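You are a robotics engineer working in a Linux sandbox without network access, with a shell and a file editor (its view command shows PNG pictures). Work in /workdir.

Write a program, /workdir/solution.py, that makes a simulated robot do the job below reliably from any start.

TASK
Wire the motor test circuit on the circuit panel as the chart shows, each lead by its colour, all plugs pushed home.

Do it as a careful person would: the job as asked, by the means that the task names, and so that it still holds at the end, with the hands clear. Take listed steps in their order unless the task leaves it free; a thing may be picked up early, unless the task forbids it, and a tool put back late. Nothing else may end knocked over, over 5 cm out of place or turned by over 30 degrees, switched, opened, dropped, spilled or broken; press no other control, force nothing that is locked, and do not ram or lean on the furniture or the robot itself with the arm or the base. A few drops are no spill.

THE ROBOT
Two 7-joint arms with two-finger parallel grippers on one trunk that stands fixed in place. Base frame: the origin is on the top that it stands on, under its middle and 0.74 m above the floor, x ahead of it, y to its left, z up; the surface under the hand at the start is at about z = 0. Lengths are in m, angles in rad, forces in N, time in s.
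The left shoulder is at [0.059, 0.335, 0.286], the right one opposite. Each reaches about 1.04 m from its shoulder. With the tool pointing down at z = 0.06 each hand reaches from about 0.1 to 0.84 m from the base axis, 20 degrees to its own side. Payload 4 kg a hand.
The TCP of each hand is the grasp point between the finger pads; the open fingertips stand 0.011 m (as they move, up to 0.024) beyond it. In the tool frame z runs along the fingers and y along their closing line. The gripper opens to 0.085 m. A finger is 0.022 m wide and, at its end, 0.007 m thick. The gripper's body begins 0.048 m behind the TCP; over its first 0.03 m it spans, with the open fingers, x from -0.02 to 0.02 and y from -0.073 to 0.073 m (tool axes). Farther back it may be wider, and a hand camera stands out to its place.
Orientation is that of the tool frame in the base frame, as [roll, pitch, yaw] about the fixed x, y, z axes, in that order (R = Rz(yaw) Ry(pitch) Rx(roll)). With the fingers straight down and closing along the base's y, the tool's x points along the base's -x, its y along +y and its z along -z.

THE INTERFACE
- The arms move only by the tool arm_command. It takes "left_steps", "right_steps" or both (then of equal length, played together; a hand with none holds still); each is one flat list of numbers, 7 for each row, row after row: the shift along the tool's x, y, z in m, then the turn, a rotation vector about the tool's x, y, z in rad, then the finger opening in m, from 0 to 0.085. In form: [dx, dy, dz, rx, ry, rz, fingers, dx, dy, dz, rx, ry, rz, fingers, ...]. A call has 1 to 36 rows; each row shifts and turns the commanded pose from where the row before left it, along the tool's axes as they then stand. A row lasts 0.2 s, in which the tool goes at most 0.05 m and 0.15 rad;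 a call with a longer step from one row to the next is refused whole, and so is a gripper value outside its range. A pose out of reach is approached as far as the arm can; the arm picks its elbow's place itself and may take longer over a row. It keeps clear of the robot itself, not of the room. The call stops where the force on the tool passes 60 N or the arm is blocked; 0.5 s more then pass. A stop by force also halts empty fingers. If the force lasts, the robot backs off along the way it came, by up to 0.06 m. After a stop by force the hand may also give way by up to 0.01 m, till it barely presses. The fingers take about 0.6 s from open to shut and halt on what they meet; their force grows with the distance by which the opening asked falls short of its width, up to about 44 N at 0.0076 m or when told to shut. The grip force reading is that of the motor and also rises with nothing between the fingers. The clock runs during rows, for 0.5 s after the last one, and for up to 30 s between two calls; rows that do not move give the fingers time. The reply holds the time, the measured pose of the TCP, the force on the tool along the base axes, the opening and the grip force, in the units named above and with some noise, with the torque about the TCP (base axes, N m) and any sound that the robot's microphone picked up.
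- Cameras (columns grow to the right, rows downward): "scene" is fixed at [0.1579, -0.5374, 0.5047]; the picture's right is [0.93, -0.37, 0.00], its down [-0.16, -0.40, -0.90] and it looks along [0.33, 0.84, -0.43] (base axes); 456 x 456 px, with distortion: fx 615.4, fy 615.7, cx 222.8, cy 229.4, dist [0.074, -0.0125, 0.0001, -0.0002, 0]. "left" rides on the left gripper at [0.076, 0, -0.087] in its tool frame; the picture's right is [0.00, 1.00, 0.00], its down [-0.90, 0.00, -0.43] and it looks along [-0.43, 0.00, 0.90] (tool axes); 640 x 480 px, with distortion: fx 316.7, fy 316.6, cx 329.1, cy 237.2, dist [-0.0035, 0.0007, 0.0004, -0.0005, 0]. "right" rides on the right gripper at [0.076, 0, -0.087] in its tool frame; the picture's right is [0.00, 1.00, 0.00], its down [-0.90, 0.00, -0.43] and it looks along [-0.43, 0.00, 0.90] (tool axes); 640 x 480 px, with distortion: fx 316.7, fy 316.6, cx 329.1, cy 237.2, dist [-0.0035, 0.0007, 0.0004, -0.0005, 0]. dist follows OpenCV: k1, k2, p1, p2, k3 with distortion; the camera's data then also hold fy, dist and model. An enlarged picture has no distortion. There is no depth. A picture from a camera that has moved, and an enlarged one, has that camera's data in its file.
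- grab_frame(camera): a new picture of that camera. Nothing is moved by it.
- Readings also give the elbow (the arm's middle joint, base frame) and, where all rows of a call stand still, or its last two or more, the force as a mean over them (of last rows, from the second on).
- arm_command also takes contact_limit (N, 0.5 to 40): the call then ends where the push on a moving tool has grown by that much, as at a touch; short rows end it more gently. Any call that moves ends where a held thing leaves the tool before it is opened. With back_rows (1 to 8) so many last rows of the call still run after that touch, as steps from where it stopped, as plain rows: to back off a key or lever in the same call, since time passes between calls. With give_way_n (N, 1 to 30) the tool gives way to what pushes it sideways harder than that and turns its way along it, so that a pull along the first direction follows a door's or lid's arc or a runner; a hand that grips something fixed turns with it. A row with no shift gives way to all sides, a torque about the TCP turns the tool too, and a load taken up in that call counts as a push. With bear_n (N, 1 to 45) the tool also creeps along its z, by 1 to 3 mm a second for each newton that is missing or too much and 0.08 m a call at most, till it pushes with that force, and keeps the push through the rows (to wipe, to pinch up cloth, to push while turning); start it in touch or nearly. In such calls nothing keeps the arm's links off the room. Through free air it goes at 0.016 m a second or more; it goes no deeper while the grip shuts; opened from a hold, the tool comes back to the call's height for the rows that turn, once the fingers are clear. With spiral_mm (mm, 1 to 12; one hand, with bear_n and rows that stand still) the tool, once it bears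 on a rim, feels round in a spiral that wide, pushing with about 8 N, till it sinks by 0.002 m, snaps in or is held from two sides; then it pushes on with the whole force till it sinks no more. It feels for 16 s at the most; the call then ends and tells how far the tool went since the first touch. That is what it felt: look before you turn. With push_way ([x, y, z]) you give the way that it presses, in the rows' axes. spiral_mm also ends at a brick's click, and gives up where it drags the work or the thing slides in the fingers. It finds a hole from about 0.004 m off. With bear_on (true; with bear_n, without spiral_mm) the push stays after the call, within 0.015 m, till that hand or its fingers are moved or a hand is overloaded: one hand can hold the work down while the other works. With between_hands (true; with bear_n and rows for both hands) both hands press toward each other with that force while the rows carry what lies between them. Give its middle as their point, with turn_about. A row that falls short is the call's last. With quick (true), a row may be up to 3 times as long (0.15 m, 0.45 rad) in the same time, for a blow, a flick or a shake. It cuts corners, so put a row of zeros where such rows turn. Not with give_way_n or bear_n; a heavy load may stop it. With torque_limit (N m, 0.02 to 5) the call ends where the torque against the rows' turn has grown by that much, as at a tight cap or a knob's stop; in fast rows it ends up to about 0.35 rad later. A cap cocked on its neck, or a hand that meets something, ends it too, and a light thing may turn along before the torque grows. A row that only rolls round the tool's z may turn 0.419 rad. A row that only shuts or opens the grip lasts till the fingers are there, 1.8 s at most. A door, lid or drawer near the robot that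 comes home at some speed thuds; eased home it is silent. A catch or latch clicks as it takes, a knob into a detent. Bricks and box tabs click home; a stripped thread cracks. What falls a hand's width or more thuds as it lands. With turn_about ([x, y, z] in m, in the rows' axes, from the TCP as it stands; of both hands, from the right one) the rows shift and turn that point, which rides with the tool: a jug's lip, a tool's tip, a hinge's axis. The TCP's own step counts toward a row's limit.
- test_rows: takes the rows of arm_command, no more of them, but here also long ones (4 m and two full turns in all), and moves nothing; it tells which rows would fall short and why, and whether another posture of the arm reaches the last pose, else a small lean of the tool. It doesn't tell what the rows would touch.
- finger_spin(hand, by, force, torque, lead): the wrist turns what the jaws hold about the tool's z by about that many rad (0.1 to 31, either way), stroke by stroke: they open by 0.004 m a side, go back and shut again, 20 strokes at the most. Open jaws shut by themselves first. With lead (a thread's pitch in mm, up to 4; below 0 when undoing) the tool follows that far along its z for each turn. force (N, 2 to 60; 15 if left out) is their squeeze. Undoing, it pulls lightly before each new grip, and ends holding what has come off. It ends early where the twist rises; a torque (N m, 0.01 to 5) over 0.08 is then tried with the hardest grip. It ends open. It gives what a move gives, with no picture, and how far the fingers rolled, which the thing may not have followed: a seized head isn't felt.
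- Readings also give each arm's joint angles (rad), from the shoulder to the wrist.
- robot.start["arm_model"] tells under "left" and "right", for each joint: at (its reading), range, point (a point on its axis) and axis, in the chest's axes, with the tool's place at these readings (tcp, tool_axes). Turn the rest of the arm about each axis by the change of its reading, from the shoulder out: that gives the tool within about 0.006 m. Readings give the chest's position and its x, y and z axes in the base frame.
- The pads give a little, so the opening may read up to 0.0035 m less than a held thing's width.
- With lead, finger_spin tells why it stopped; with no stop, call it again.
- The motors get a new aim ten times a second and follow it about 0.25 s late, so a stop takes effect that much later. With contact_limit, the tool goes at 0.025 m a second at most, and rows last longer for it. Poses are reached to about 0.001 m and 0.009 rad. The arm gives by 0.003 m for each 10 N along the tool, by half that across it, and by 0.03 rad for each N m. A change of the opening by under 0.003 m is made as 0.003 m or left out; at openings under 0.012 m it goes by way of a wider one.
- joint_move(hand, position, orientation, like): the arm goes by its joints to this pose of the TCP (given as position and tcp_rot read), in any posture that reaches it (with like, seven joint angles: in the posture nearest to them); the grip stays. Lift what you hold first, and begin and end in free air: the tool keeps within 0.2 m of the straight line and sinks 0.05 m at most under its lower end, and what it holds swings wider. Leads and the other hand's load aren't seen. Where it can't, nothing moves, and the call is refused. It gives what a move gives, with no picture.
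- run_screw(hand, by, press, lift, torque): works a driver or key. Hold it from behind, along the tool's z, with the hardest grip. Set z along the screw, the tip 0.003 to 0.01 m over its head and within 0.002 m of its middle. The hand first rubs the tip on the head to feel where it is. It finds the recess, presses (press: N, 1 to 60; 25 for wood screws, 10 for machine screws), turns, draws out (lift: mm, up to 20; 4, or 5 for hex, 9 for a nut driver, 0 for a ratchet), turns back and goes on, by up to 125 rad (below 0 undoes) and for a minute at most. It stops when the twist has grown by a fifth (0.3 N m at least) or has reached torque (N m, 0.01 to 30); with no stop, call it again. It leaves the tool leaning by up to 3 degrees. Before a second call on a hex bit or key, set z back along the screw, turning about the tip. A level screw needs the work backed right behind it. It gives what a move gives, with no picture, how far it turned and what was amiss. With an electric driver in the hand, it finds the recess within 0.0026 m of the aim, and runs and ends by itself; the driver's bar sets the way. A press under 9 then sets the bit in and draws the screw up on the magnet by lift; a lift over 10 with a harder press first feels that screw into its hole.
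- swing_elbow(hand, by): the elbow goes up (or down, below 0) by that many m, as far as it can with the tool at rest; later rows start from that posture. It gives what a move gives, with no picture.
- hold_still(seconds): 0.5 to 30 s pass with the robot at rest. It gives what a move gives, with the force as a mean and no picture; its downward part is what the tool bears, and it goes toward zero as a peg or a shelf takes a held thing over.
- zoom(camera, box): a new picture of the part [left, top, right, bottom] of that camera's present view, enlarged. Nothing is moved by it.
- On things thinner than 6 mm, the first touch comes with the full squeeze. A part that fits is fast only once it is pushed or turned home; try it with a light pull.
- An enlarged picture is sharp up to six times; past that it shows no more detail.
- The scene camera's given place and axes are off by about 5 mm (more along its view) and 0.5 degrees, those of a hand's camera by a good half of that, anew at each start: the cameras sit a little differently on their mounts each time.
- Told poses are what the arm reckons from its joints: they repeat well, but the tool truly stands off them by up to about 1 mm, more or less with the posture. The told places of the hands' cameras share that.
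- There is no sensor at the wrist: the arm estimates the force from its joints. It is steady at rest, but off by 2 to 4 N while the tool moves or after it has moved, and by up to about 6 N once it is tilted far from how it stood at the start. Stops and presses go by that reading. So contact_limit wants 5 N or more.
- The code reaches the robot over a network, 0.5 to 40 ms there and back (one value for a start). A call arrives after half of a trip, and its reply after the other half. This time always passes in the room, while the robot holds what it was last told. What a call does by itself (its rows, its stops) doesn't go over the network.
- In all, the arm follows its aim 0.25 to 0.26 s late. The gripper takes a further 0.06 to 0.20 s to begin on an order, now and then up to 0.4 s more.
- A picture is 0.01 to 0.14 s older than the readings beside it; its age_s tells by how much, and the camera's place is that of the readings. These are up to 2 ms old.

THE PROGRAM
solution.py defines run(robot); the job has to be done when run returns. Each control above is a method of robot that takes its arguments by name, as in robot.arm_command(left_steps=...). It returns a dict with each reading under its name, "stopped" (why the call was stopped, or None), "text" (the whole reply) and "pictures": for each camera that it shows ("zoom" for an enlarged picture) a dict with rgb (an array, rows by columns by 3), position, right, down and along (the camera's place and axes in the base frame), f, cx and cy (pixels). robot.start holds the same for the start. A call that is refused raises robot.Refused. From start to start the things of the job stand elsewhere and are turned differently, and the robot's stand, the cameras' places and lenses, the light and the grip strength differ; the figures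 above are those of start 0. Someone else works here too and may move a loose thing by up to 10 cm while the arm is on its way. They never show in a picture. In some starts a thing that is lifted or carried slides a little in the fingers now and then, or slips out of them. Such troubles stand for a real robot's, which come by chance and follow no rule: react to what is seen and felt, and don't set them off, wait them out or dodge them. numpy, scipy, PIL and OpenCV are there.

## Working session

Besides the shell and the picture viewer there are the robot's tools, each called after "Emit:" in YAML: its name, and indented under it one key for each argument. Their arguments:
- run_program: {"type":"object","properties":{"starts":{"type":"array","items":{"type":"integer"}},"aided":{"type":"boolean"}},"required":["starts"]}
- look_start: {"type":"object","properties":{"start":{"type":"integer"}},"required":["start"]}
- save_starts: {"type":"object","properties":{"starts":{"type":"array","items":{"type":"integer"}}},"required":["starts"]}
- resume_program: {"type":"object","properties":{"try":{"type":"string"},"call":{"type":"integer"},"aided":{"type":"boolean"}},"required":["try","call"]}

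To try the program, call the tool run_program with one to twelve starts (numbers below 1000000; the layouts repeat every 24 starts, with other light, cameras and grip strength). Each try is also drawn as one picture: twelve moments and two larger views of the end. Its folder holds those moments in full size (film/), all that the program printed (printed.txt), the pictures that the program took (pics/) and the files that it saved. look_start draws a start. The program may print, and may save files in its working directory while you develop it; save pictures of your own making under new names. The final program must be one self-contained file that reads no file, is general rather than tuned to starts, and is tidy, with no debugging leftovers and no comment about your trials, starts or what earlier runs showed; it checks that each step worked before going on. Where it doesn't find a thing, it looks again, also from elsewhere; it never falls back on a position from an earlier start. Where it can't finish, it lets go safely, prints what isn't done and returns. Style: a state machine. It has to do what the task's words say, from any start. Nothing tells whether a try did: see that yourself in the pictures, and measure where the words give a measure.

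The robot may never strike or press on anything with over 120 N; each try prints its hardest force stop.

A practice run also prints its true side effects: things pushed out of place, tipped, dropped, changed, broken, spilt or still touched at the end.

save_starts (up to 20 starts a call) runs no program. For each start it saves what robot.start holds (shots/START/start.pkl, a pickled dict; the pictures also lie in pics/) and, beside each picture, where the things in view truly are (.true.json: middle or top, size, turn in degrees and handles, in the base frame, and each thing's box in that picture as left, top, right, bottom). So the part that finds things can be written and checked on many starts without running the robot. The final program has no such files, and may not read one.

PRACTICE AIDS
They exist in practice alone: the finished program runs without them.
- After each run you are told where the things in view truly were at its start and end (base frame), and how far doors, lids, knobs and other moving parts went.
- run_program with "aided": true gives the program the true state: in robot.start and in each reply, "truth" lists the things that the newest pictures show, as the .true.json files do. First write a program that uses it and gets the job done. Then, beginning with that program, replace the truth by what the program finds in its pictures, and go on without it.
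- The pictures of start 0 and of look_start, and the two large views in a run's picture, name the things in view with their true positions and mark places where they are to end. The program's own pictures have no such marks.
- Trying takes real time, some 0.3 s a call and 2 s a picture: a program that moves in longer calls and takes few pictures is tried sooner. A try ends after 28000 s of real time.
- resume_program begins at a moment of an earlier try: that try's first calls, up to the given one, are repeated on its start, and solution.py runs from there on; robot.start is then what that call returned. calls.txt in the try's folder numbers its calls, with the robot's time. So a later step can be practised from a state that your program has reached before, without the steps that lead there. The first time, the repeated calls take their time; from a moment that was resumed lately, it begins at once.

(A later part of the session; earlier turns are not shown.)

```bash
cd /workdir; cat src/d_plugs.py src/e_rig.py
```

```text
# ---------------------------------------------------------------- finding plugs

@dataclass
class Plug:
    """The middle of a sleeve's front face, the way its pin points, and how well it matched."""
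    front: np.ndarray
    axis: np.ndarray
    match: float = 1.0

    def at(self, behind):
        return self.front - np.multiply.outer(behind, self.axis)

    @property
    def middle(self):
        return self.at(0.011)

    @property
    def ends(self):
        return self.at(np.array([-PIN, PLUG_BODY]))

    def moved(self, pose):
        return Plug(place(pose, self.front), pose[:3, :3] @ self.axis, self.match)


# A plug's outline as (distance behind the front face, radius), and its front rim as cosines.
PROFILE = MM * np.array([(2, 5.5), (5, 5.5), (8, 5.5), (12, 5.5), (16, 5.5), (20, 5.5), (24, 5.0),
                         (26, 4.6), (29.5, 3.1), (32, 2.9), (35, 2.6), (39, 1.7)])
RIM = np.array([-0.75, -0.65, -0.55, 0.55, 0.65, 0.75])
ON_SLEEVE = np.r_[np.tile(PROFILE[:, 0] < 0.025, 2), np.ones(len(RIM))]
PLUG_MATCH = 0.36


def outline(eye, fronts, axes, reach):
    """For many plugs, points by reach inside and outside their outline, and which of them count."""
    sight = unit(fronts - 0.011 * axes - eye)
    along = (axes * sight).sum(-1, keepdims=True)
    side, onward = unit(np.cross(axes, sight) + 1e-9), unit(axes - along * sight + 1e-9)
    bulge = np.cross(axes, side) * np.where(along < 0, -1, 1)
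    fronts, axes, side, onward, bulge = (each[:, None] for each in (fronts, axes, side, onward, bulge))
    behind, radius = np.tile(PROFILE, (2, 1)).T
    outward = side * np.repeat([1, -1], len(PROFILE))[:, None]
    flank = fronts - behind[:, None] * axes + radius[:, None] * outward
    rim = fronts + SLEEVE / 2 * (RIM[:, None] * side + np.sqrt(1 - RIM ** 2)[:, None] * bulge)
    flank_step = outward * np.minimum(reach, radius)[:, None]
    edge = np.concatenate([flank, rim], 1)
    step = np.concatenate([flank_step, np.broadcast_to(reach * onward, rim.shape)], 1)
    covered = np.sqrt((SLEEVE / 2) ** 2 - radius ** 2 + 1e-12) * np.abs(along)
    clear = (behind < 0.027) | ((behind - 0.023) * np.sqrt(1 - along ** 2) > covered)
    return edge - step, edge + step, np.concatenate([clear, np.ones(rim.shape[:2], bool)], 1)


class Matcher:
    """Tells how well plugs near a given one match each view, at a sharpness in metres.

    The first view is trusted; the others may be out of line with it by a slack.
    """

    def __init__(self, views, colour, near, sharpness, whole=False):
        self.parts = []
        for view in views:
            size = view.pixel_size(near.middle).item()
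            reach = max(sharpness, 1.3 * size)
            inner, _, clear = outline(view.eye, near.front[None], near.axis[None], reach)
            if whole:
                weights = np.full(clear.shape[1], view.shows(near.at(np.array([-0.005, 0.03]))).all())
            else:
                weights = (clear & view.shows(inner))[0]
            if (weights * ON_SLEEVE).sum() > 5:
                skew = np.cross(view.eye - near.middle, views[0].eye - near.middle)
                tint = view.tint(colour, 0.55 * reach / size, close=size < 0.3 * MM)
                self.parts.append((view, tint, reach, weights / weights.sum(), skew / (np.linalg.norm(skew) + 1e-6)))

    def __call__(self, fronts, axes, slack=0.0):
        scores = []
        for view, tint, reach, weights, skew in self.parts:
            inner, outer, _ = outline(view.eye, fronts + slack * skew, axes, reach)
            inner, outer = view.sample(tint, inner), view.sample(tint, outer)
            scores.append((inner - outer - 0.7 * ON_SLEEVE * (1 - inner)) @ weights)
        return np.array(scores)


def fit_plug(views, colour, plug, stages, bias=None, flat=False):
    """The plug near the given one that matches best; its match is that of the worst view.

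    Each stage is a sharpness with a spread of place and of direction. A flat plug keeps its height.
    """
    slack = 0.0
    for sharpness, shift, turn in stages:
        matcher = Matcher(views, colour, plug, sharpness)
        if not matcher.parts:
            return Plug(plug.front, plug.axis, 0.0)
        ways = frame(plug.middle, plug.axis, UP)[:3, :3].T * [[not flat], [1], [1]]

        def unpack(x):
            axes = unit(plug.axis + x[:, 3:5] @ ways[:2])
            return plug.middle + x[:, :3] @ ways + 0.011 * axes, axes, x[:, 5:]

        def score(x):
            fronts, axes, slacks = unpack(x)
            total = matcher(fronts, axes, slacks).mean(0) - 0.02 * (slacks[:, 0] / 0.003) ** 2
            return total + (bias(fronts, axes) if bias else 0)

        best = climb(score, [0] * 5 + [slack], [shift] * 3 + [turn] * 2 + [0.7 * MM])
        fronts, axes, slacks = unpack(best[None])
        plug, slack = Plug(fronts[0], axes[0], matcher(fronts, axes, slacks).min()), best[5]
    return plug


def refit_plug(views, colour, expected, jaw_line):
    """A held plug that should be as expected but may have slid, or None if the views don't show it.

    One view alone can only confirm that the plug has stayed.
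    """
    def bias(fronts, axes):
        slid = np.linalg.norm(fronts - expected.front, axis=1) / 0.002
        turned = np.linalg.norm(axes - expected.axis, axis=1) / 0.08
        return -0.02 * (np.log1p(slid ** 2) + np.log1p(turned ** 2)) - 10 * (axes @ jaw_line) ** 2

    best = fit_plug(views, colour, expected, STAGES, bias)
    for spread in (0.25, 0.6):
        if best.match < 0.5:
            plug = fit_plug(views, colour, expected, ((0.003, 0.006, spread), *STAGES), bias)
            best = plug if plug.match > best.match + 0.1 else best
    if best.match > 0.25:
        return best
    for view in views:
        plug = fit_plug([view], colour, expected, STAGES, bias)
        if plug.match > 0.5 and np.linalg.norm(plug.ends - expected.ends, axis=1).max() < 0.003:
            return plug
    return None


def standing_height(view, colour, socket):
    """How far a plug that stands upright in a socket is from home; None if the view shows none."""
    aside = unit(np.cross(view.eye - socket, UP))
    heights, shifts = grid(np.arange(-0.002, PIN, MM / 2), np.arange(-2, 2.1, 0.5) * MM).reshape(-1, 3).T[:2]
    matcher = Matcher([view], colour, Plug(socket + MM * UP, -UP), MM)
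    if not matcher.parts:
        return None
    fronts = socket + np.outer(heights, UP) + np.outer(shifts, aside)
    scores = matcher(fronts, np.tile(-UP, (len(fronts), 1)))[0] - 10 * np.abs(heights)
    return heights[scores.argmax()] if scores.max() > 0.3 else None


def lifts(room, fronts, axes):
    """How far the front and the back of a sleeve, and the tip of the pin, are off the ground."""
    lift = room.ground_distance(np.stack([fronts, fronts - 0.022 * axes, fronts + (PIN - 0.002) * axes]))
    lift[:2] -= SLEEVE / 2 * np.sqrt(1 - np.minimum(axes[:, 2] ** 2, 1))
    lift[2] -= 0.002
    return lift


def resting(room):
    """A bias toward plugs that lie on the table or the panel, and against those sunk into them."""
    def bias(fronts, axes):
        lift = lifts(room, fronts, axes)
        return (-0.02 * np.tanh(np.abs(lift[:2]) / 0.005)).sum(0) + 20 * np.minimum(lift + MM, 0).sum(0)
    return bias


def settled(plug, view, colour, room):
    """A plug that all but lies flat, set flat; any other, kept out of the ground."""
    lift = lifts(room, plug.front[None], plug.axis[None])[:, 0]
    sight = unit(view.eye - plug.middle)
    for ground in (0, FACE):
        height = ground + SLEEVE / 2 - plug.middle[2]
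        if np.abs(lift[:2]).max() < 0.003 and abs(plug.axis[2]) < 0.14 and abs(height) < 0.003:
            axis = across(plug.axis, UP)
            flat = Plug(plug.middle + height * sight / sight[2] + 0.011 * axis, axis)
            flat = fit_plug([view], colour, flat, STAGES[1:], flat=True)
            return Plug(flat.front, flat.axis, plug.match)
    return Plug(plug.front - min(lift.min(), 0) * sight, plug.axis, plug.match)


def blobs(view, colour):
    """The pixels of patches of a colour that are too thick for a cord."""
    points = grid(np.arange(0.02, 0.76, 0.0015), np.arange(-0.6, 0.82, 0.0015)) + SLEEVE / 2 * UP
    size = view.pixel_size(view.at_height(view.middle, 0)).item()
    flat = view.sample(view.tint(colour, min(0.6 * MM / size, 3)), points)
    flat = cv2.GaussianBlur(cv2.erode(flat, cv2.getStructuringElement(cv2.MORPH_ELLIPSE, (5, 5))), (0, 0), 1.5)
    peaks = (flat > 0.25) & (flat >= cv2.dilate(flat, np.ones((7, 7))))
    pixels = view.project(points[peaks][np.argsort(-flat[peaks])])
    return pixels[view.shows(view.at_height(pixels, FACE + 0.006))][:24]


def in_stereo(views, plug):
    sights = [view.eye - plug.middle for view in views if view.shows(plug.at(np.array([0, 0.022]))).all()]
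    return any(angle_between(a, b) > 12 for a, b in itertools.combinations(sights, 2))


LIES = np.array([heading(a, down) for down in (0, -25, 25, 55) for a in range(0, 360, 15)])
HEIGHTS = SLEEVE / 2 + np.arange(0, 0.076, 0.005)
STAGES = ((0.002, 0.003, 0.15), (0.0007, 0.001, 0.05))


def plug_at(pixel, view, views, colour, room):
    """The plug that explains a blob: one that the views agree on, else one flat on the table."""
    bias = resting(room)
    for used, heights, lies, flat in ((views, HEIGHTS, LIES, False), ([view], HEIGHTS[:1], LIES[:24], True)):
        best = 0.0, None
        axes = np.repeat(lies, 9, axis=0)
        offsets = np.resize([(along, aside) for along in (5, 11, 17) for aside in (-4, 0, 4)], (len(axes), 2))
        offsets = MM * (offsets[:, :1] * axes + offsets[:, 1:] * unit(np.cross(axes, UP)))
        for middle in view.at_height(pixel, heights[:, None]):
            near = Plug(middle + 0.011 * heading(0), heading(0))
            others = [each for each in used if each is not view and each.shows(middle[None])[0]]
            if room.ground_distance(middle[None])[0] < 0.002 or not view.shows(middle[None])[0]:
                continue
            if not flat and all(each.sample(each.tint(colour), middle[None, None]) < 0.4 for each in others):
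                continue
            matcher = Matcher(used, colour, near, 0.0025, whole=True)
            if matcher.parts:
                scores = matcher(middle + offsets, axes).mean(0) + bias(middle + offsets, axes)
                if scores.max() > best[0]:
                    best = scores.max(), Plug(middle + offsets[scores.argmax()], axes[scores.argmax()])
        if best[1]:
            plug = fit_plug(used, colour, best[1], STAGES, bias, flat)
            if plug.match > PLUG_MATCH and (flat or in_stereo(views, plug)):
                plug.match -= 0.2 * flat
                return settled(plug, view, colour, room)
    return None


def find_plugs(views, colour, room, known=(), near=None):
    """The loose plugs of a colour, the best match first; known ones are left out.

    With near, a plug, only those are looked for that the first view shows close to it.
    """
    found = []
    for view in views[:1] if near else views:
        for pixel in blobs(view, colour):
            if near and np.linalg.norm(view.at_height(pixel, near.middle[2]) - near.middle) > 0.025:
                continue
            if all(segment_distance(pixel, *view.project(plug.at(np.array([0, 0.03]))))
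                   > 0.005 / view.pixel_size(plug.middle) for plug in [*known, *found]):
                found += filter(None, [plug_at(pixel, view, views, colour, room)])
    found.sort(key=lambda plug: -plug.match)
    return [plug for index, plug in enumerate(found)
            if all(np.linalg.norm(plug.middle - other.middle) > 0.009 for other in [*known, *found[:index]])]
# ---------------------------------------------------------------- moving

class Rig:
    """The robot's controls, with checks, and paths that keep clear of the room."""

    def __init__(self, robot, room):
        self.robot, self.room, self.reading = robot, room, robot.start
        x, _, z = np.array(self.reading["chest axes"])
        chest = frame(self.reading["chest position"], z, x)
        self.arms = {hand: Arm(self.reading["arm_model"][hand], chest) for hand in OTHER}
        self.opening = {hand: min(self.width(hand), 0.085) for hand in OTHER}
        self.mount = {hand: CAMERA for hand in OTHER}
        self.caution = 0.02
        self.snapped = False

    def pose(self, hand):
        pose = motion(self.reading[f"{hand}_position"])
        pose[:3, :3] = Rotation.from_euler("xyz", self.reading[f"{hand}_tcp_rot"]).as_matrix()
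        return pose

    def width(self, hand):
        return self.reading[f"{hand}_gripper_width"]

    def force(self, hand):
        return np.array(self.reading[f"{hand}_force"])

    def stance(self, hand):
        joints = np.array(self.reading[f"{hand}_joint angles"])
        tool, points, _ = self.arms[hand].forward(joints)
        return Stance(hand, joints, self.pose(hand), Arm.skeleton(tool, points))

    def command(self, hand, steps, **options):
        """Play rows of six numbers with the hand's opening; gives the reason of a stop."""
        for first in range(0, len(steps), 36):
            rows = [float(v) for step in steps[first:first + 36] for v in (*step, self.opening[hand])]
            try:
                self.reading = self.robot.arm_command(**{f"{hand}_steps": rows}, **options)
            except self.robot.Refused as refusal:
                raise Trouble(f"the {hand} hand's move was refused: {refusal}") from refusal
            self.snapped |= any(line.startswith("heard") and "snap" in line
                                for line in self.reading["text"].splitlines())
            if self.reading["stopped"]:
                return self.reading["stopped"]
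        return None

    def play(self, hand, poses, **options):
        """Lead the tool through these poses; gives the reason of a stop."""
        chain = [self.pose(hand), *poses, poses[-1]]
        steps = [inverse(a) @ b for a, b in zip(chain, chain[1:])]
        return self.command(hand, [(*s[:3, 3], *turn_of(s[:3, :3])) for s in steps], **options)

    def move(self, hand, poses, **options):
        """Play a path that has to be followed to its end; a blocked arm goes back a little."""
        path = [self.pose(hand), *poses]
        stopped = self.play(hand, poses, **options)
        misses = [gap(self.pose(hand), pose) @ np.array([1, 0.2]) for pose in path]
        if stopped and "blocked" in stopped:
            self.caution += 0.015
            self.play(hand, chain(self.pose(hand), *path[max(np.argmin(misses) - 1, 0)::-1][:4]))
        elif not stopped and 0.004 < misses[-1] < 0.02:
            stopped = self.play(hand, poses[-1:], **options)
        distance, angle = gap(self.pose(hand), poses[-1])
        if stopped or distance > 0.006 or angle > 0.05:
            raise Trouble(f"the {hand} hand did not arrive ({stopped or 'it fell short'})")

    def line(self, hand, target, pace=0.04, **options):
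        self.move(hand, sweep(self.pose(hand), target, pace), **options)

    def trim(self, hand, target):
        """Take out what is left of the way to a pose that has to be exact."""
        distance, angle = gap(self.pose(hand), target)
        if distance > 0.5 * MM or angle > 0.008:
            self.line(hand, target, 0.01)

    def go(self, hand, target):
        """Travel through free air."""
        found = self.route(self.stance(hand), target, self.stance(OTHER[hand]))
        if not found:
            self.raise_elbow(hand)
            found = self.route(self.stance(hand), target, self.stance(OTHER[hand]))
        if not found:
            raise Trouble(f"the {hand} hand has no free way")
        self.move(hand, found[0])

    def grip(self, hand, opening):
        self.opening[hand] = opening
        self.command(hand, [np.zeros(6)] * 2)

    def raise_elbow(self, hand):
        """Undo the elbow's drift to the side, as far as there is room."""
        stance = self.stance(hand)
        skeletons = self.arms[hand].swing(stance.joints)
        if len(skeletons):
            free = self.link_clearance(skeletons, self.stance(OTHER[hand])) > 0.01
            rise = skeletons[np.logical_and.accumulate(free), 7, 2] - stance.skeleton[7, 2]
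            if len(rise) and rise[-1] > 0.012:
                try:
                    self.reading = self.robot.swing_elbow(hand=hand, by=float(rise[-1]))
                except self.robot.Refused:
                    return

    def screens(self, hand, pose):
        """All that can hide a thing from a hand's camera when its tool has this pose."""
        other = self.stance(OTHER[hand])
        return [(pose, gripper_boxes(self.width(hand) + 0.003)), *other.screens(),
                (other.pose, gripper_boxes(self.width(other.hand) + 0.003)), *self.room.screens()]

    def look(self, hand, points=None, margin=0.0):
        """A picture from a hand's camera, enlarged to the part that shows these points."""
        box, pose = np.array([0, 0, 640, 480]), self.pose(hand)
        if points is not None:
            camera = Camera(pose @ self.mount[hand], [])
            pixels, reach = camera.project(points), margin / camera.pixel_size(points)[:, None]
            low, high = np.clip([(pixels - reach).min(0), (pixels + reach).max(0)], 0, box[2:])
            size = box[2:] * max(((high - low) / box[2:]).max(), 1 / 6)
            low = np.clip((low + high - size) / 2, 0, box[2:] - size)
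            box = np.r_[low, low + size]
        reply = self.robot.zoom(camera=hand, box=[int(round(edge)) for edge in box])
        return View(reply["pictures"]["zoom"], pose, self.mount[hand], self.screens(hand, pose))

    def take_view(self, hand, points, sight, distance, top=None):
        """Bring a hand's camera to where it shows most of the points, seen about along sight.

        With top, a direction, the picture's top should lie that way. Tells whether it got there.
        """
        middle, stance, other = points.mean(0), self.stance(hand), self.stance(OTHER[hand])
        ways = frame(middle, sight, heading(0))[:3, :3]
        options = []
        for (side, off), scale, spin in itertools.product(
                [(0, 0), *itertools.product(range(0, 360, 60), (15, 30))], (1, 0.85, 1.2), range(0, 360, 30)):
            along = ways @ heading(side, off - 90)
            camera = frame(middle - scale * distance * along, along, ways @ heading(spin))
            pose = camera @ motion(turn=(-0.28, 0, 0)) @ inverse(CAMERA)
            way, turn = gap(stance.pose, pose)
            cost = off / 60 + abs(scale - 1) + way + 0.15 * turn
            options.append((cost + (0 if top is None else angle_between(pose[:3, 0], top) / 60), pose))
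        costs, poses = map(np.array, zip(*options))
        fit = self.arms[hand].within_reach(poses)
        fit[fit] = self.clearance(poses[fit], other, 0.11) > 0 if fit.any() else False
        queue = sorted((cost, index, False) for index, cost in enumerate(costs) if fit[index])
        for _ in range(400):
            if not queue:
                break
            cost, index, rated = heapq.heappop(queue)
            if not rated:
                shown = Camera(poses[index] @ CAMERA, self.screens(hand, poses[index])).shows(points).mean()
                if shown > 0.4:
                    heapq.heappush(queue, (cost + 6 * (1 - shown), index, True))
            elif found := self.route(stance, poses[index], other):
                self.move(hand, found[0])
                return True
        return False

    def way_out(self, hand, point):
        """The path that takes an idle hand well away from a point and the stance at its end, or None."""
        stance, other = self.stance(hand), self.stance(OTHER[hand])
        side = self.arms[hand].points[1][1]
        poses = np.array([
            frame((x, side * share, z), heading(0, 90 - tilt), heading(yaw, 1))
            for x, share, z, tilt, yaw in itertools.product(
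                (0.2, 0.28, 0.36, 0.44, 0.52), (0.4, 0.8, 1.0, 1.3, 1.6), (0.22, 0.32, 0.42), (-15, 0),
                range(0, 360, 90))])
        poses = poses[self.arms[hand].within_reach(poses)]
        poses = poses[self.clearance(poses, other, 0.11) > 0]
        for pose in sorted(poses, key=lambda pose: gap(stance.pose, pose) @ np.array([0.2, 0.03])
                           - min(np.linalg.norm((pose[:3, 3] - point) * (1, 1, 0.4)), 0.45))[:120]:
            if found := self.route(stance, pose, other):
                return found
        return None

    def make_room(self, hand, point):
        if found := self.way_out(hand, point):
            self.move(hand, found[0])

    def back_off(self, hand):
        """Draw a hand back from whatever it is near, and up."""
        for _ in range(2):
            stance, other = self.stance(hand), self.stance(OTHER[hand])
            back, height = -stance.pose[:3, 2], stance.pose[2, 3]
            if height > 0.145 and np.linalg.norm(stance.pose[:3, 3] - other.pose[:3, 3]) > 0.12:
                return
            rise = max(0.16 - height, 0.04)
            for shift in (rise * back, rise * UP, rise * UP + 0.05 * heading(0), rise * UP - 0.05 * heading(0)):
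                poses = sweep(stance.pose, shifted(stance.pose, shift), 0.02)
                if self.trace(stance, poses, other):
                    self.play(hand, poses)
                    break

    def clearance(self, poses, other, floor):
        """For each pose, how far the gripper is from coming too near anything.

        It has to stay floor above the table; with no floor it may all but touch the
        table, the panel and the other gripper.
        """
        poses = np.array(poses)
        points = np.vstack([FINGER_POINTS, HAND_POINTS]) @ poses[:, :3, :3].transpose(0, 2, 1)
        points += poses[:, None, :3, 3]
        is_finger = np.arange(points.shape[1]) < len(FINGER_POINTS)
        room = self.room
        free = np.minimum(room.side_distance(points) - np.where(is_finger, 0.008, 0.014),
                          room.ground_distance(points) - np.where(is_finger, 0.0005, 0.008))
        for arm in self.arms.values():
            free = np.minimum(free, segment_distance(points, arm.points[1] * (1, 1, 0), arm.points[1]) - 0.08)
        if floor:
            free = np.minimum(free, points[..., 2] - floor)
        free = free.min(1)
        if other is not None:
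            near = np.linalg.norm(poses[:, None, :3, 3] - other.skeleton, axis=-1).min(1) < 0.36
            if near.any():
                points = points[near]
                links = cdist(points.reshape(-1, 3), other.skeleton) - LINK_RADII - 0.015
                body = box_distance(place(inverse(other.pose), points), HAND_BOXES[FINGER_BOXES:])
                free[near] = np.min([free[near], links.reshape(len(points), -1).min(1),
                                     body.min(1) - (0.02 if floor else 0.002)], axis=0)
        return free

    def link_clearance(self, skeletons, other):
        """For each skeleton, how far the arm is from coming too near anything."""
        links = skeletons[:, 2:]
        free = np.minimum(self.room.side_distance(links), self.room.ground_distance(links)) - self.caution
        if other is not None:
            reach = np.linalg.norm(links[:, :, None] - other.skeleton, axis=-1) - LINK_RADII
            body = box_distance(place(inverse(other.pose), links), HAND_BOXES)
            free = np.min([free, reach.min(-1) - 0.015, body - 0.012], axis=0)
        return (free - LINK_RADII[2:]).min(1)

    def trace(self, stance, poses, other, floor=None):
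        """How the arm stands after these poses, or None if it can't follow them safely."""
        def too_near(free):
            return free[-1] < 0 or free.min() < min(free[0] - MM, 0)

        arm = self.arms[stance.hand]
        if not arm.within_reach(np.array(poses[1:] or poses)).all():
            return None
        if too_near(self.clearance([stance.pose, *poses], other, floor)):
            return None
        if not (followed := arm.follow(stance.joints, poses)):
            return None
        joints, skeletons = followed
        if too_near(self.link_clearance(np.concatenate([stance.skeleton[None], skeletons]), other)):
            return None
        return Stance(stance.hand, joints, poses[-1], skeletons[-1])

    def route(self, stance, target, other, leash=None):
        """A path through free air and the stance at its end, or None.

        With a leash, a point and a length, the tool stays so near to that point.
        """
        start = stance.pose
        floor = min(0.11, start[2, 3] - 0.05, target[2, 3] - 0.05)
        if not self.arms[stance.hand].within_reach(target) or self.clearance([target], other, floor) < 0:
            return None
        outward = unit((start[:3, 3] + target[:3, 3] - 2 * self.arms[stance.hand].points[1]) * (1, 1, 0))
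        aside = unit(self.arms[stance.hand].points[1] * (0, 1, 0))
        detours = (0 * UP, 0.08 * UP, 0.05 * UP + 0.08 * outward, 0.05 * UP - 0.08 * outward,
                   0.05 * UP - 0.1 * aside, 0.05 * UP + 0.1 * aside)
        for long_way in (False, True):
            rough = sweep(start, target, 0.04, long_way)[::-3][::-1]
            ending = self.arms[stance.hand].follow(stance.joints, rough, strict=False)
            if not ending or self.link_clearance(ending[1][-1:], other) < -0.005:
                continue
            for detour in detours:
                poses = sweep(start, target, 0.032 if detour.any() else 0.04, long_way)
                if detour.any():
                    bulge = np.minimum(1.3 * np.sin(np.linspace(0, np.pi, len(poses) + 1)[1:]), 1)
                    poses = [shifted(pose, share * detour) for pose, share in zip(poses, bulge)]
                places = np.array([start, *poses])[:, :3, 3]
                if np.linalg.norm(np.diff(places, axis=0), axis=1).max() > 0.049:
                    continue
                if leash:
                    reach = np.linalg.norm(places - leash[0], axis=1)
                    if reach.max() > max(leash[1], reach[0], reach[-1]) + MM:
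                        continue
                if end := self.trace(stance, poses, other, floor):
                    return poses, end
        return None
```

```bash
cd /workdir; cat src/f_plans.py; cat dev.py; cat tmp/lib.py tmp/ed.py tmp/lg.sh tmp/mkresume.py
```

```text
# ---------------------------------------------------------------- grips and plans

BITE = 0.007
HOVER = motion((0, 0, -0.07))
APPROACH = motion((0.025, 0, -0.045))
SAFE_HEIGHT = 0.16
LEASH = 0.265
JAW_BOXES = np.vstack([HAND_BOXES, gripper_boxes(SLEEVE)[:FINGER_BOXES]])
JAW_POINTS = box_points(JAW_BOXES[[0, 1, 2, 3, -4, -3]], 0.004)
BODY_POINTS = box_points(HAND_BOXES[FINGER_BOXES:], 0.012)


def raised(pose):
    return shifted(pose, max(SAFE_HEIGHT - pose[2, 3], 0.01) * UP)


def plug_clearance(poses, plugs):
    """How near the gripper comes to any of the plugs."""
    if not plugs:
        return 1.0
    behind, radius = MM * np.array([(-14, 2), (-7, 2), (3, 5.5), (11, 5.5), (19, 5.5), (27, 4), (33, 3)]).T
    points = np.array([plug.at(behind) for plug in plugs])
    return min((box_distance(place(inverse(pose), points), HAND_BOXES) - radius).min() for pose in poses)


@dataclass(frozen=True)
class Pinch:
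    """A way to take a lying plug from above.

    side is 1 with the camera over the pin and -1 with it over the cord. The tool leans toward
    the cord, rolls round the plug and is skewed against it by so many degrees, and its pads
    reach as far as bite behind the sleeve's front face.
    """
    hand: str
    side: int
    lean: float
    roll: float
    skew: float
    bite: float

    @property
    def cost(self):
        return (0.8 * (self.hand == "right") + 0.35 * (self.side < 0) + abs(self.lean) / 40
                + min(abs(self.roll) / 20, 0.6) + abs(self.skew) / 25 + 30 * max(self.bite - 0.022, 0))

    def pose(self, plug, room):
        """The tool's pose, as deep as the ground allows, or None."""
        over = rotate(across(UP, plug.axis), plug.axis, self.roll)
        axis, lean = rotate(plug.axis, over, self.skew), np.radians(self.lean)
        down, onward = np.sin(lean) * axis - np.cos(lean) * over, np.cos(lean) * axis + np.sin(lean) * over
        tip = plug.at(self.bite) + 0.011 * onward if lean >= 0 else plug.at(self.bite - 0.022) - 0.011 * onward
        for depth in np.arange(5, 1.9, -0.25) * MM:
            pose = frame(tip + (depth / np.cos(lean) - FINGERTIP) * down, down, self.side * onward)
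            if room.ground_distance(place(pose, FINGER_POINTS)).min() > (0.8 if self.roll else 1.4) * MM:
                return pose
        return None


def pinches(plug, for_hand_over):
    """The ways to take a plug, the most promising first."""
    rolls = (0, -8, 8) if abs(plug.axis[2]) < 0.5 else range(-150, 181, 30)
    shapes = ((0, 10, 20, 30, 45), rolls, (0, -10, 10), [BITE]) if for_hand_over else (
        (0, -20, 20, -40, 40, 60), rolls, (0, -20, 20), (0.022, 0.012, 0.034))
    return sorted(itertools.starmap(Pinch, itertools.product(OTHER, (1, -1), *shapes)), key=lambda each: each.cost)


def between_jaws(plug):
    """A plug in tool axes, as the jaws set it when they shut."""
    return Plug(plug.front * (1, 0, 1), unit(plug.axis * (1, 0, 1)))


@dataclass(frozen=True)
class Takeover:
    """A way to take a held plug from behind.

    The taker's camera is twisted round the plug, away from the giver, and its tool leans
    against the plug, by so many degrees.
    """
    twist: float
    lean: float

    @property
    def cost(self):
        return 0.3 * bool(self.twist) + abs(self.twist) / 400 + abs(self.lean - 20) / 50

    def plug_frame(self, held):
        return frame(held.front, held.axis, rotate(across(-UP, held.axis), held.axis, self.twist))

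    def pose(self, held):
        """The taker's pose in the giver's tool axes, or None if the hands would meet."""
        grip = self.plug_frame(held) @ motion(turn=(0, -np.radians(self.lean), 0)) @ motion(-FINGERTIP * UP)
        for stick_out in np.arange(11.5, 16.6, 0.5) * MM:
            pose = shifted(grip, -stick_out * held.axis)
            if box_distance(place(pose, JAW_POINTS), JAW_BOXES).min() > 1.8 * MM:
                gaps = [box_distance(place(each, BODY_POINTS), HAND_BOXES).min() for each in (pose, pose @ APPROACH)]
                return pose if min(gaps) > 0.008 else None
        return None


TAKEOVERS = [Takeover(twist, lean) for twist in (0, -60, 60, -80, 80, -110, 110) for lean in (20, 10)]


@dataclass
class Meeting:
    """How a plug changes hands: the giver's path and the taker's grip."""
    path: list
    takeover: Takeover


class Planner:
    """Finds moves that the arms can make, without moving them."""

    def __init__(self, rig):
        self.rig, self.room = rig, rig.room

    def reach_down(self, stance, grip, other):
        """The path to over a grip near the table, and the stance when lifted again; or None."""
        rig, top = self.rig, raised(grip @ HOVER)
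        if not rig.arms[stance.hand].within_reach(np.array([grip, grip @ HOVER, top])).all():
            return None
        if rig.clearance([grip], other, None) < 0 or not (found := rig.route(stance, top, other)):
            return None
        lifted = rig.trace(found[1], chain(top, grip @ HOVER, grip, grip @ HOVER, top), other)
        return lifted and (found[0] + chain(top, grip @ HOVER), lifted)

    def upright(self, held, socket, height, camera):
        """The tool's pose that holds a plug's front face so high over a socket, its camera at an azimuth."""
        wanted = frame(self.room.socket(socket) + height * UP, -UP, heading(camera))
        return wanted @ inverse(frame(held.front, held.axis, heading(0)))

    def insertion(self, stance, held, socket, seated, other, leash, tried=()):
        """The path to over a socket and the camera's azimuth there, or None.

        The cord leaves the fingers opposite the camera. It should go off the panel, and
        toward the rest of the lead if that still lies beside the panel.
        """
        outward = (0 if leash else -1, np.sign(SOCKETS[socket][1]), 0)
        best = azimuth(-self.room.panel[:3, :3] @ outward)
        cameras = best + np.array([0, -30, 30, -60, 60, -90, 90, 180, -135, 135])
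        for camera in sorted(cameras, key=lambda each: sum(angle_between(heading(each), heading(old)) < 45
                                                           for old in tried)):
            top, home = (self.upright(held, socket, height, camera) for height in (0.075, 0))
            if not self.rig.arms[stance.hand].within_reach(home) or plug_clearance([home], seated) < 0.002:
                continue
            found = self.rig.route(stance, top, other, leash)
            if found and self.rig.trace(found[1], chain(top, home, home @ HOVER), other):
                return found[0], camera
        return None

    def meeting_frames(self, giver):
        """Plug frames for a handover, with x toward the taker's camera, and their costs."""
        edge = place(self.room.panel, (-PANEL_HALF[0], 0, 0))[1]
        sign = 1 if giver == "left" else -1
        x, y, z, turn, pitch, roll = np.array(list(itertools.product(
            (0.28, 0.32, 0.36, 0.40, 0.44), np.arange(-0.24, 0.121, 0.04), (0.17, 0.21),
            (-45, -20, 0, 20, 45), (10, 25, 40), (-45, -22, 0, 22, 45)))).T
        frames = np.tile(np.eye(4), (len(x), 1, 1))
        angles = np.column_stack([90 * sign + turn, 90 + pitch, 180 + roll])
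        frames[:, :3, :3] = Rotation.from_euler("ZYZ", angles, degrees=True).as_matrix()
        frames[:, :3, 3] = np.column_stack([x, edge + y, z])
        costs = (4 * np.abs(x - 0.36) + 2.5 * np.abs(y - 0.12) + 4 * (z - 0.17) + np.abs(turn) / 100
                 + np.abs(pitch - 25) / 100 + np.abs(roll) / 200)
        return frames, costs

    def meeting(self, giver, held, taker, socket, seated, leash, takeovers=TAKEOVERS):
        """A handover, from the stances giver and taker, after which the plug can go into its socket."""
        rig, options = self.rig, []
        frames, costs = self.meeting_frames(giver.hand)
        costs += 0.15 * np.random.default_rng(0).random(len(costs))
        if leash:
            costs[np.linalg.norm(frames[:, :3, 3] - leash[0], axis=1) > leash[1]] = np.inf
        for takeover in takeovers:
            if (grip := takeover.pose(held)) is None:
                continue
            gives = frames @ inverse(takeover.plug_frame(held))
            total, fit = costs + takeover.cost, np.isfinite(costs)
            for hand, poses in ((giver.hand, gives), (giver.hand, gives @ HOVER),
                                (taker.hand, gives @ grip), (taker.hand, gives @ grip @ APPROACH)):
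                wrists = poses[:, :3, 3] - 0.31 * poses[:, :3, 2]
                fit &= rig.arms[hand].within_reach(poses) & (self.room.side_distance(wrists) > 0.07)
                fit &= poses[:, 2, 2] < -0.25
                total += np.maximum(poses[:, 2, 2] + 0.65, 0)
            best = np.flatnonzero(fit)[np.argsort(total[fit])][:400]
            for rank, index in enumerate(best[np.unique(np.geomspace(1, len(best), 24).astype(int) - 1)]
                                         if len(best) else []):
                options.append((total[index] + 0.03 * rank, gives[index], grip, takeover))
        for _, give, grip, takeover in sorted(options, key=lambda option: option[0])[:60]:
            take = give @ grip
            if rig.clearance([give, take], None, 0.1).min() < 0:
                continue
            path, giving = rig.route(giver, give, taker, leash) or (None, None)
            near = giving and rig.route(taker, take @ APPROACH, giving)
            taking = near and rig.trace(near[1], chain(take @ APPROACH, take), giving)
            gone = taking and rig.trace(giving, chain(give, give @ HOVER), taking)
            if gone and self.insertion(taking, held.moved(inverse(grip)), socket, seated, gone, leash):
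                return Meeting(path, takeover)
        return None

    def laying(self, stance, held, other, others, leash, avoid):
        """The path that brings a held plug down at a free place where it is easy to take; or None."""
        rig = self.rig
        edge = place(self.room.panel, (-PANEL_HALF[0], 0, 0))[1]
        now, options = held.moved(stance.pose), []
        for x, y, yaw in itertools.product(np.arange(0.24, 0.47, 0.03), edge + np.arange(0.05, 0.25, 0.03),
                                           range(0, 360, 30)):
            plug = Plug(np.array([x, y, SLEEVE / 2 + MM]), heading(yaw))
            if leash and np.linalg.norm(plug.at(PLUG_BODY) - leash[0]) > leash[1] - 0.02:
                continue
            away = unit((plug.front - leash[0]) * (1, 1, 0)) if leash else heading(135)
            space = min([np.linalg.norm(plug.middle - each.middle) for each in [*others, *avoid]] + [0.07])
            options.append((angle_between(plug.axis, away) / 120 + angle_between(plug.axis, now.axis) / 300
                            + 3 * abs(x - 0.36) + 2 * abs(y - edge - 0.14) - 25 * space, plug))
        options = [plug for _, plug in sorted(options, key=lambda option: option[0]) if self.is_handy(plug)][:40]
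        for pitch, plug in itertools.product((0, 15, 30, 50, 75), options):
            rise = max((PIN * np.sin(np.radians(pitch)) - 0.003), 0)
            wanted = frame(plug.front + rise * UP, heading(azimuth(plug.axis), pitch), np.cross(UP, plug.axis))
            for side in (1, -1):
                pose = wanted @ inverse(frame(held.front, held.axis, np.array([0, side, 0])))
                top = raised(pose @ HOVER)
                if pose[2, 2] > -0.4 or rig.clearance([pose], other, None) < 0 or plug_clearance([pose], others) < 0:
                    continue
                found = rig.route(stance, top, other, leash)
                if found and rig.trace(found[1], chain(top, pose, pose @ HOVER), other):
                    return found[0] + chain(top, shifted(pose, 0.012 * UP)), pose
        return None

    def is_handy(self, plug):
        """Whether the left hand can take a plug that lies so, with its tool upright."""
        grip = frame(plug.front + 0.02 * UP, -UP, plug.axis)
        return (self.rig.arms["left"].within_reach(np.array([grip, shifted(grip, 0.02 * heading(180))])).all()
                and self.room.side_distance(plug.front[None] + 0.1 * UP)[0] > 0.11)


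# ---- development only
import time as _time, pickle as _pickle
np.set_printoptions(precision=3, suppress=True, linewidth=200)
_truth = {}
def _true_plug(job, colour, plug):
    T = [t for t in _truth.get('t') or [] if t['name'] == colour + ' plug']
    if not T: return ''
    t = min(T, key=lambda t: np.linalg.norm(plug.at(0.0095) - t['centre']))
    return 'err %s tilt %.0f/%s' % (((plug.at(0.0095) - t['centre']) * 1000).round(1), np.degrees(np.arcsin(abs(plug.axis[2]))), t.get('tilt'))
class _Spy:
    def __init__(s, robot): s.r = robot; s.n = 0; s.start = robot.start; s.Refused = robot.Refused
    def __getattr__(s, k):
        f = getattr(s.r, k)
        def g(**kw):
            s.n += 1; r = f(**kw)
            if r.get('truth') is not None: _truth['t'] = r['truth']
            if r.get('stopped') or 'heard' in r.get('text', '') or 'bear_n' in kw:
                t = r['text']; _log('  #%d %s: %s %s' % (s.n, k, (r.get('stopped') or '')[:60], [l[:70] for l in t.split('\n') if 'heard' in l or 'since' in l]))
            return r
        return g
_lines = []
def _log(*a):
    _lines.append(' '.join(str(x) for x in a)); open('log.txt', 'a').write(_lines[-1] + '\n')
_print = print
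def print(*a):
    _log('>>', *a)
    if not str(a[0]).startswith('chart') and ' plug is in ' not in str(a[0]): _print(str(a[0])[:110])
def _wrap(name):
    f = getattr(Job, name)
    def g(self, *a):
        rig = self.rig; t0 = _time.process_time()
        _log('%s #%d t=%.0f' % (name.upper(), rig.robot.n, rig.reading['t']))
        _pickle.dump({k: v for k, v in self.__dict__.items() if k not in ('rig', 'planner', 'views')} | dict(mount=rig.mount, opening=rig.opening, state=name, reading={k: v for k, v in rig.reading.items() if k != 'pictures'}) if 0 else _state(self, name), open('state_%d.pkl' % rig.robot.n, 'wb'))
        try: return f(self, *a)
        finally:
            if name == 'approach' and self.errand:
                e = self.errand; _log('  ', e.plug.front, 'az %.0f el %.0f m %.2f' % (azimuth(e.plug.axis), np.degrees(np.arcsin(e.plug.axis[2])), e.plug.match), _true_plug(self, e.colour, e.plug))
            if name == 'pick': _log('   w %.1f' % (rig.width(self.errand.pinch.hand) * 1000))
            if name == 'watch' and self.errand and self.errand.pinch:
                e = self.errand; _log('  ', e.colour, e.socket, e.plug.front, 'az %.0f el %.0f m %.2f' % (azimuth(e.plug.axis), np.degrees(np.arcsin(e.plug.axis[2])), e.plug.match), tuple(e.pinch.__dict__.values()), e.direct, {c[0]: len(p) for c, p in self.loose.items()})
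            if _time.process_time() - t0 > 6: _log('   cpu %.0f' % (_time.process_time() - t0))
    g.__name__ = name; setattr(Job, name, g)
def _flat(x):
    if isinstance(x, (Plug, Pinch, Errand, Room)): return ('@', type(x).__name__, {k: _flat(v) for k, v in x.__dict__.items()})
    if isinstance(x, dict): return {k: _flat(v) for k, v in x.items()}
    if isinstance(x, list): return [_flat(v) for v in x]
    if isinstance(x, tuple): return tuple(_flat(v) for v in x)
    return x
def _unflat(x):
    if isinstance(x, tuple) and len(x) == 3 and isinstance(x[0], str) and x[0] == '@': return globals()[x[1]](**{k: _unflat(v) for k, v in x[2].items()})
    if isinstance(x, dict): return {k: _unflat(v) for k, v in x.items()}
    if isinstance(x, list): return [_unflat(v) for v in x]
    if isinstance(x, tuple): return tuple(_unflat(v) for v in x)
    return x
def _state(job, name):
    rig = job.rig
    return _flat(dict(job={k: v for k, v in job.__dict__.items() if k not in ('rig', 'planner', 'views')}, mount=rig.mount, opening=rig.opening, state=name, n=rig.robot.n, model=rig.robot.start['arm_model'], reading={k: v for k, v in rig.reading.items() if k not in ('pictures', 'truth')}))
for _n in 'survey calibrate read watch approach pick hand_over insert let_stand lay_down recover inspect press'.split(): _wrap(_n)
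def _after(cls, name, say):
    f = getattr(cls, name) if cls else globals()[name]
    def g(*a, **k):
        r = f(*a, **k); say(r, *a); return r
    setattr(cls, name, g) if cls else globals().__setitem__(name, g)
_mh = Job.measure_held
def _measure(self, first):
    b = self.held; p = _mh(self, first); h = self.held
    if not p: _log('   held not seen'); return p
    _log('   held', (h.front * 1000).round(1)[::2], 'ang %.0f' % np.degrees(np.arctan2(h.axis[0], h.axis[2])), 'moved', ((h.front - b.front) * 1000).round(1)[::2], '%.0f' % angle_between(h.axis, b.axis), 'm %.2f' % p.match, 'w %.1f' % (self.rig.width(self.holder) * 1000), _true_plug(self, self.errand.colour, p)); return p
Job.measure_held = _measure
_after(None, 'calibrate', lambda r, *a: _log('   cal rms %.3f' % (r[2] * 1000), [int(np.isfinite(p).sum() // 2) for _, _, p in a[0]]))
_after(None, 'standing_height', lambda r, v, c, *a: _log('   stands', c, r if r is None else round(r * 1000, 1)))
_after(Job, 'relocate_panel', lambda r, s, *a: _log('   panel', (s.room.panel[:2, 3] * 1000).round(1), '%.1f' % azimuth(s.room.panel[:3, 0])))
_after(Job, 'feel_in', lambda r, s, c, f: _log('   feel', r, 'cam %.0f' % c, f, '%.1f' % (s.held_height * 1000)))
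_after(Job, 'push_home', lambda r, s, *a: _log('   home', bool(r), ((place(s.rig.pose(s.holder), s.held.front) - s.room.socket(s.errand.socket)) * 1000).round(1), 'F', s.rig.force(s.holder)))
_after(Rig, 'take_view', lambda r, s, h, *a: r or _log('   no view', h))
_after(Rig, 'make_room', lambda r, s, h, *a: _log('   make room', h))
_after(Planner, 'meeting', lambda r, s, g, *a: r and g.pose[2, 3] > 0 and s.rig.opening[g.hand] == 0 and _log('   meet', r.path[-1][:3, 3], tuple(r.takeover.__dict__.values())))
_look = Rig.look
def _look2(self, hand, *a):
    v = _look(self, hand, *a)
    _pickle.dump(dict(hand=hand, tool=v.tool, mount=self.mount[hand], screens=v.screens, f=v.focus, cx=v.middle[0], cy=v.middle[1], truth=_truth.get('t')), open('view_%d.pkl' % self.robot.n, 'wb')); return v
Rig.look = _look2
Job.MOST_TROUBLES = 12
_RESUME = None
def run(robot):
    spy = _Spy(robot)
    if _RESUME:
        s = _unflat(_pickle.loads(__import__('base64').b64decode(_RESUME)))
        spy.start = {**s['reading'], **robot.start, 'arm_model': s['model']}; spy.n = s['n']
    job = Job(spy)
    if _RESUME:
        job.__dict__.update(s['job']); job.rig.room = job.planner.room = job.room; job.rig.mount = s['mount']; job.rig.opening = s['opening']
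        job.survey = lambda: job.watch if s['state'] == 'watch' else getattr(job, s['state'])
    try: job.run()
    finally: _print('t=%.0f calls=%d' % (job.rig.reading['t'], job.rig.robot.n))
import pickle,sys,json,time,glob,os,re
exec('\n\n'.join(open(f).read() for f in sorted(glob.glob('/workdir/src/*.py'))))
np.set_printoptions(precision=3,suppress=True,linewidth=200)
_d=open('/workdir/dev.py').read(); exec(_d[_d.index('def _unflat'):_d.index('def _state')])
def rundir(r): return glob.glob(f'/workdir/runs/{r.split(":")[0]}_start{r.split(":")[1]}')[0]
def numbers(r,kind='view'): return sorted(int(re.findall(r'(\d+)\.pkl',f)[0]) for f in glob.glob(rundir(r)+f'/{kind}_*.pkl'))
def load_view(r,n):
    d=rundir(r); v=pickle.load(open(f'{d}/view_{n}.pkl','rb'))
    if 'jpg' in v: v['rgb']=cv2.imdecode(v['jpg'],1)
    else:
        pics=sorted(glob.glob(d+'/pics/*_zoom.png'),key=lambda f:int(os.path.basename(f).split('_')[0]))
        v['rgb']=cv2.imread(pics[numbers(r).index(n)])[...,::-1]
    V=View(v,v['tool'],v['mount'],v['screens']); V.truth=v['truth']; V.hand=v['hand']; V.n=n; return V
def load_state(r,n): return _unflat(pickle.load(open(f'{rundir(r)}/state_{n}.pkl','rb')))
def load_job(r,n):
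    s=load_state(r,n)
    class R:
        class Refused(Exception): pass
        start=dict(s['reading'],arm_model=s['model'])
    job=Job(R); job.__dict__.update(s['job']); job.rig.room=job.planner.room=job.room; job.rig.mount=s['mount']; job.rig.opening=s['opening']; return job
def draw(V,plugs=(),mask=False):
    im=np.ascontiguousarray(V.rgb[...,::-1].astype(np.uint8))
    for p in plugs:
        if p is None: continue
        a,b,c=outline(V.eye,p.front[None],p.axis[None],1e-4); ok=(c&V.shows(a))[0]
        for q,o in zip(V.project(a[0]),ok): cv2.circle(im,tuple(int(x) for x in q),3,(255,0,255) if o else (255,255,255),-1 if o else 1)
        cv2.circle(im,tuple(int(x) for x in V.project(p.at(-PIN))),4,(0,255,255),1)
    cv2.putText(im,f'{V.n}{V.hand[0]}',(4,28),0,1,(255,0,255),2); return im
def sheet(ims,cols=4,scale=0.6,name='a'):
    ims=[cv2.resize(i,(int(640*scale),int(480*scale)),interpolation=cv2.INTER_AREA) for i in ims]
    while len(ims)%cols: ims.append(np.zeros_like(ims[0]))
    cv2.imwrite(f'/workdir/tmp/{name}.png',np.vstack([np.hstack(ims[i:i+cols]) for i in range(0,len(ims),cols)]))
def edit(f,*pairs):
    f=__import__('glob').glob('/workdir/src/'+f+'*')[0] if len(f)==1 else f
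    s=open(f).read()
    for a,b in zip(pairs[::2],pairs[1::2]):
        if isinstance(a,tuple):
            i=s.index(a[0]); j=s.index(a[1],i) if a[1] else len(s); s=s[:i]+b+s[j:]
        else:
            assert s.count(a)==1,(f,a,s.count(a)); s=s.replace(a,b)
    open(f,'w').write(s)
#!/bin/bash
# lg.sh run:start [from to]
d=/workdir/runs/${1%%:*}_start${1##*:}
awk -v a=${2:-0} -v b=${3:-99999} '/^[A-Z_]+ #/{n=substr($2,2)+0} n>=a&&n<=b' $d/log.txt | sed -e 's/arm_command: stopped in row [0-9]* (\(.\)[a-z]* hand): /\1:/; s/the [a-z]* tool went since the first touch: //; s/it sank and bears again[^[]*/sank /; s/the force on the tool changed */touch /; s/  */ /g' | awk '/^[A-Z_]+ #/{printf "\n%s", $1 $2; next}{printf " |%s", $0}' | cut -c1-${W:-420}; echo
import sys,base64,glob
r,s=sys.argv[1].split(':'); d=glob.glob(f'/workdir/runs/{r}_start{s}')[0]
open('/workdir/resume.py','w').write('_RESUME = %r\n' % base64.b64encode(open(f'{d}/state_{sys.argv[2]}.pkl','rb').read()))
```

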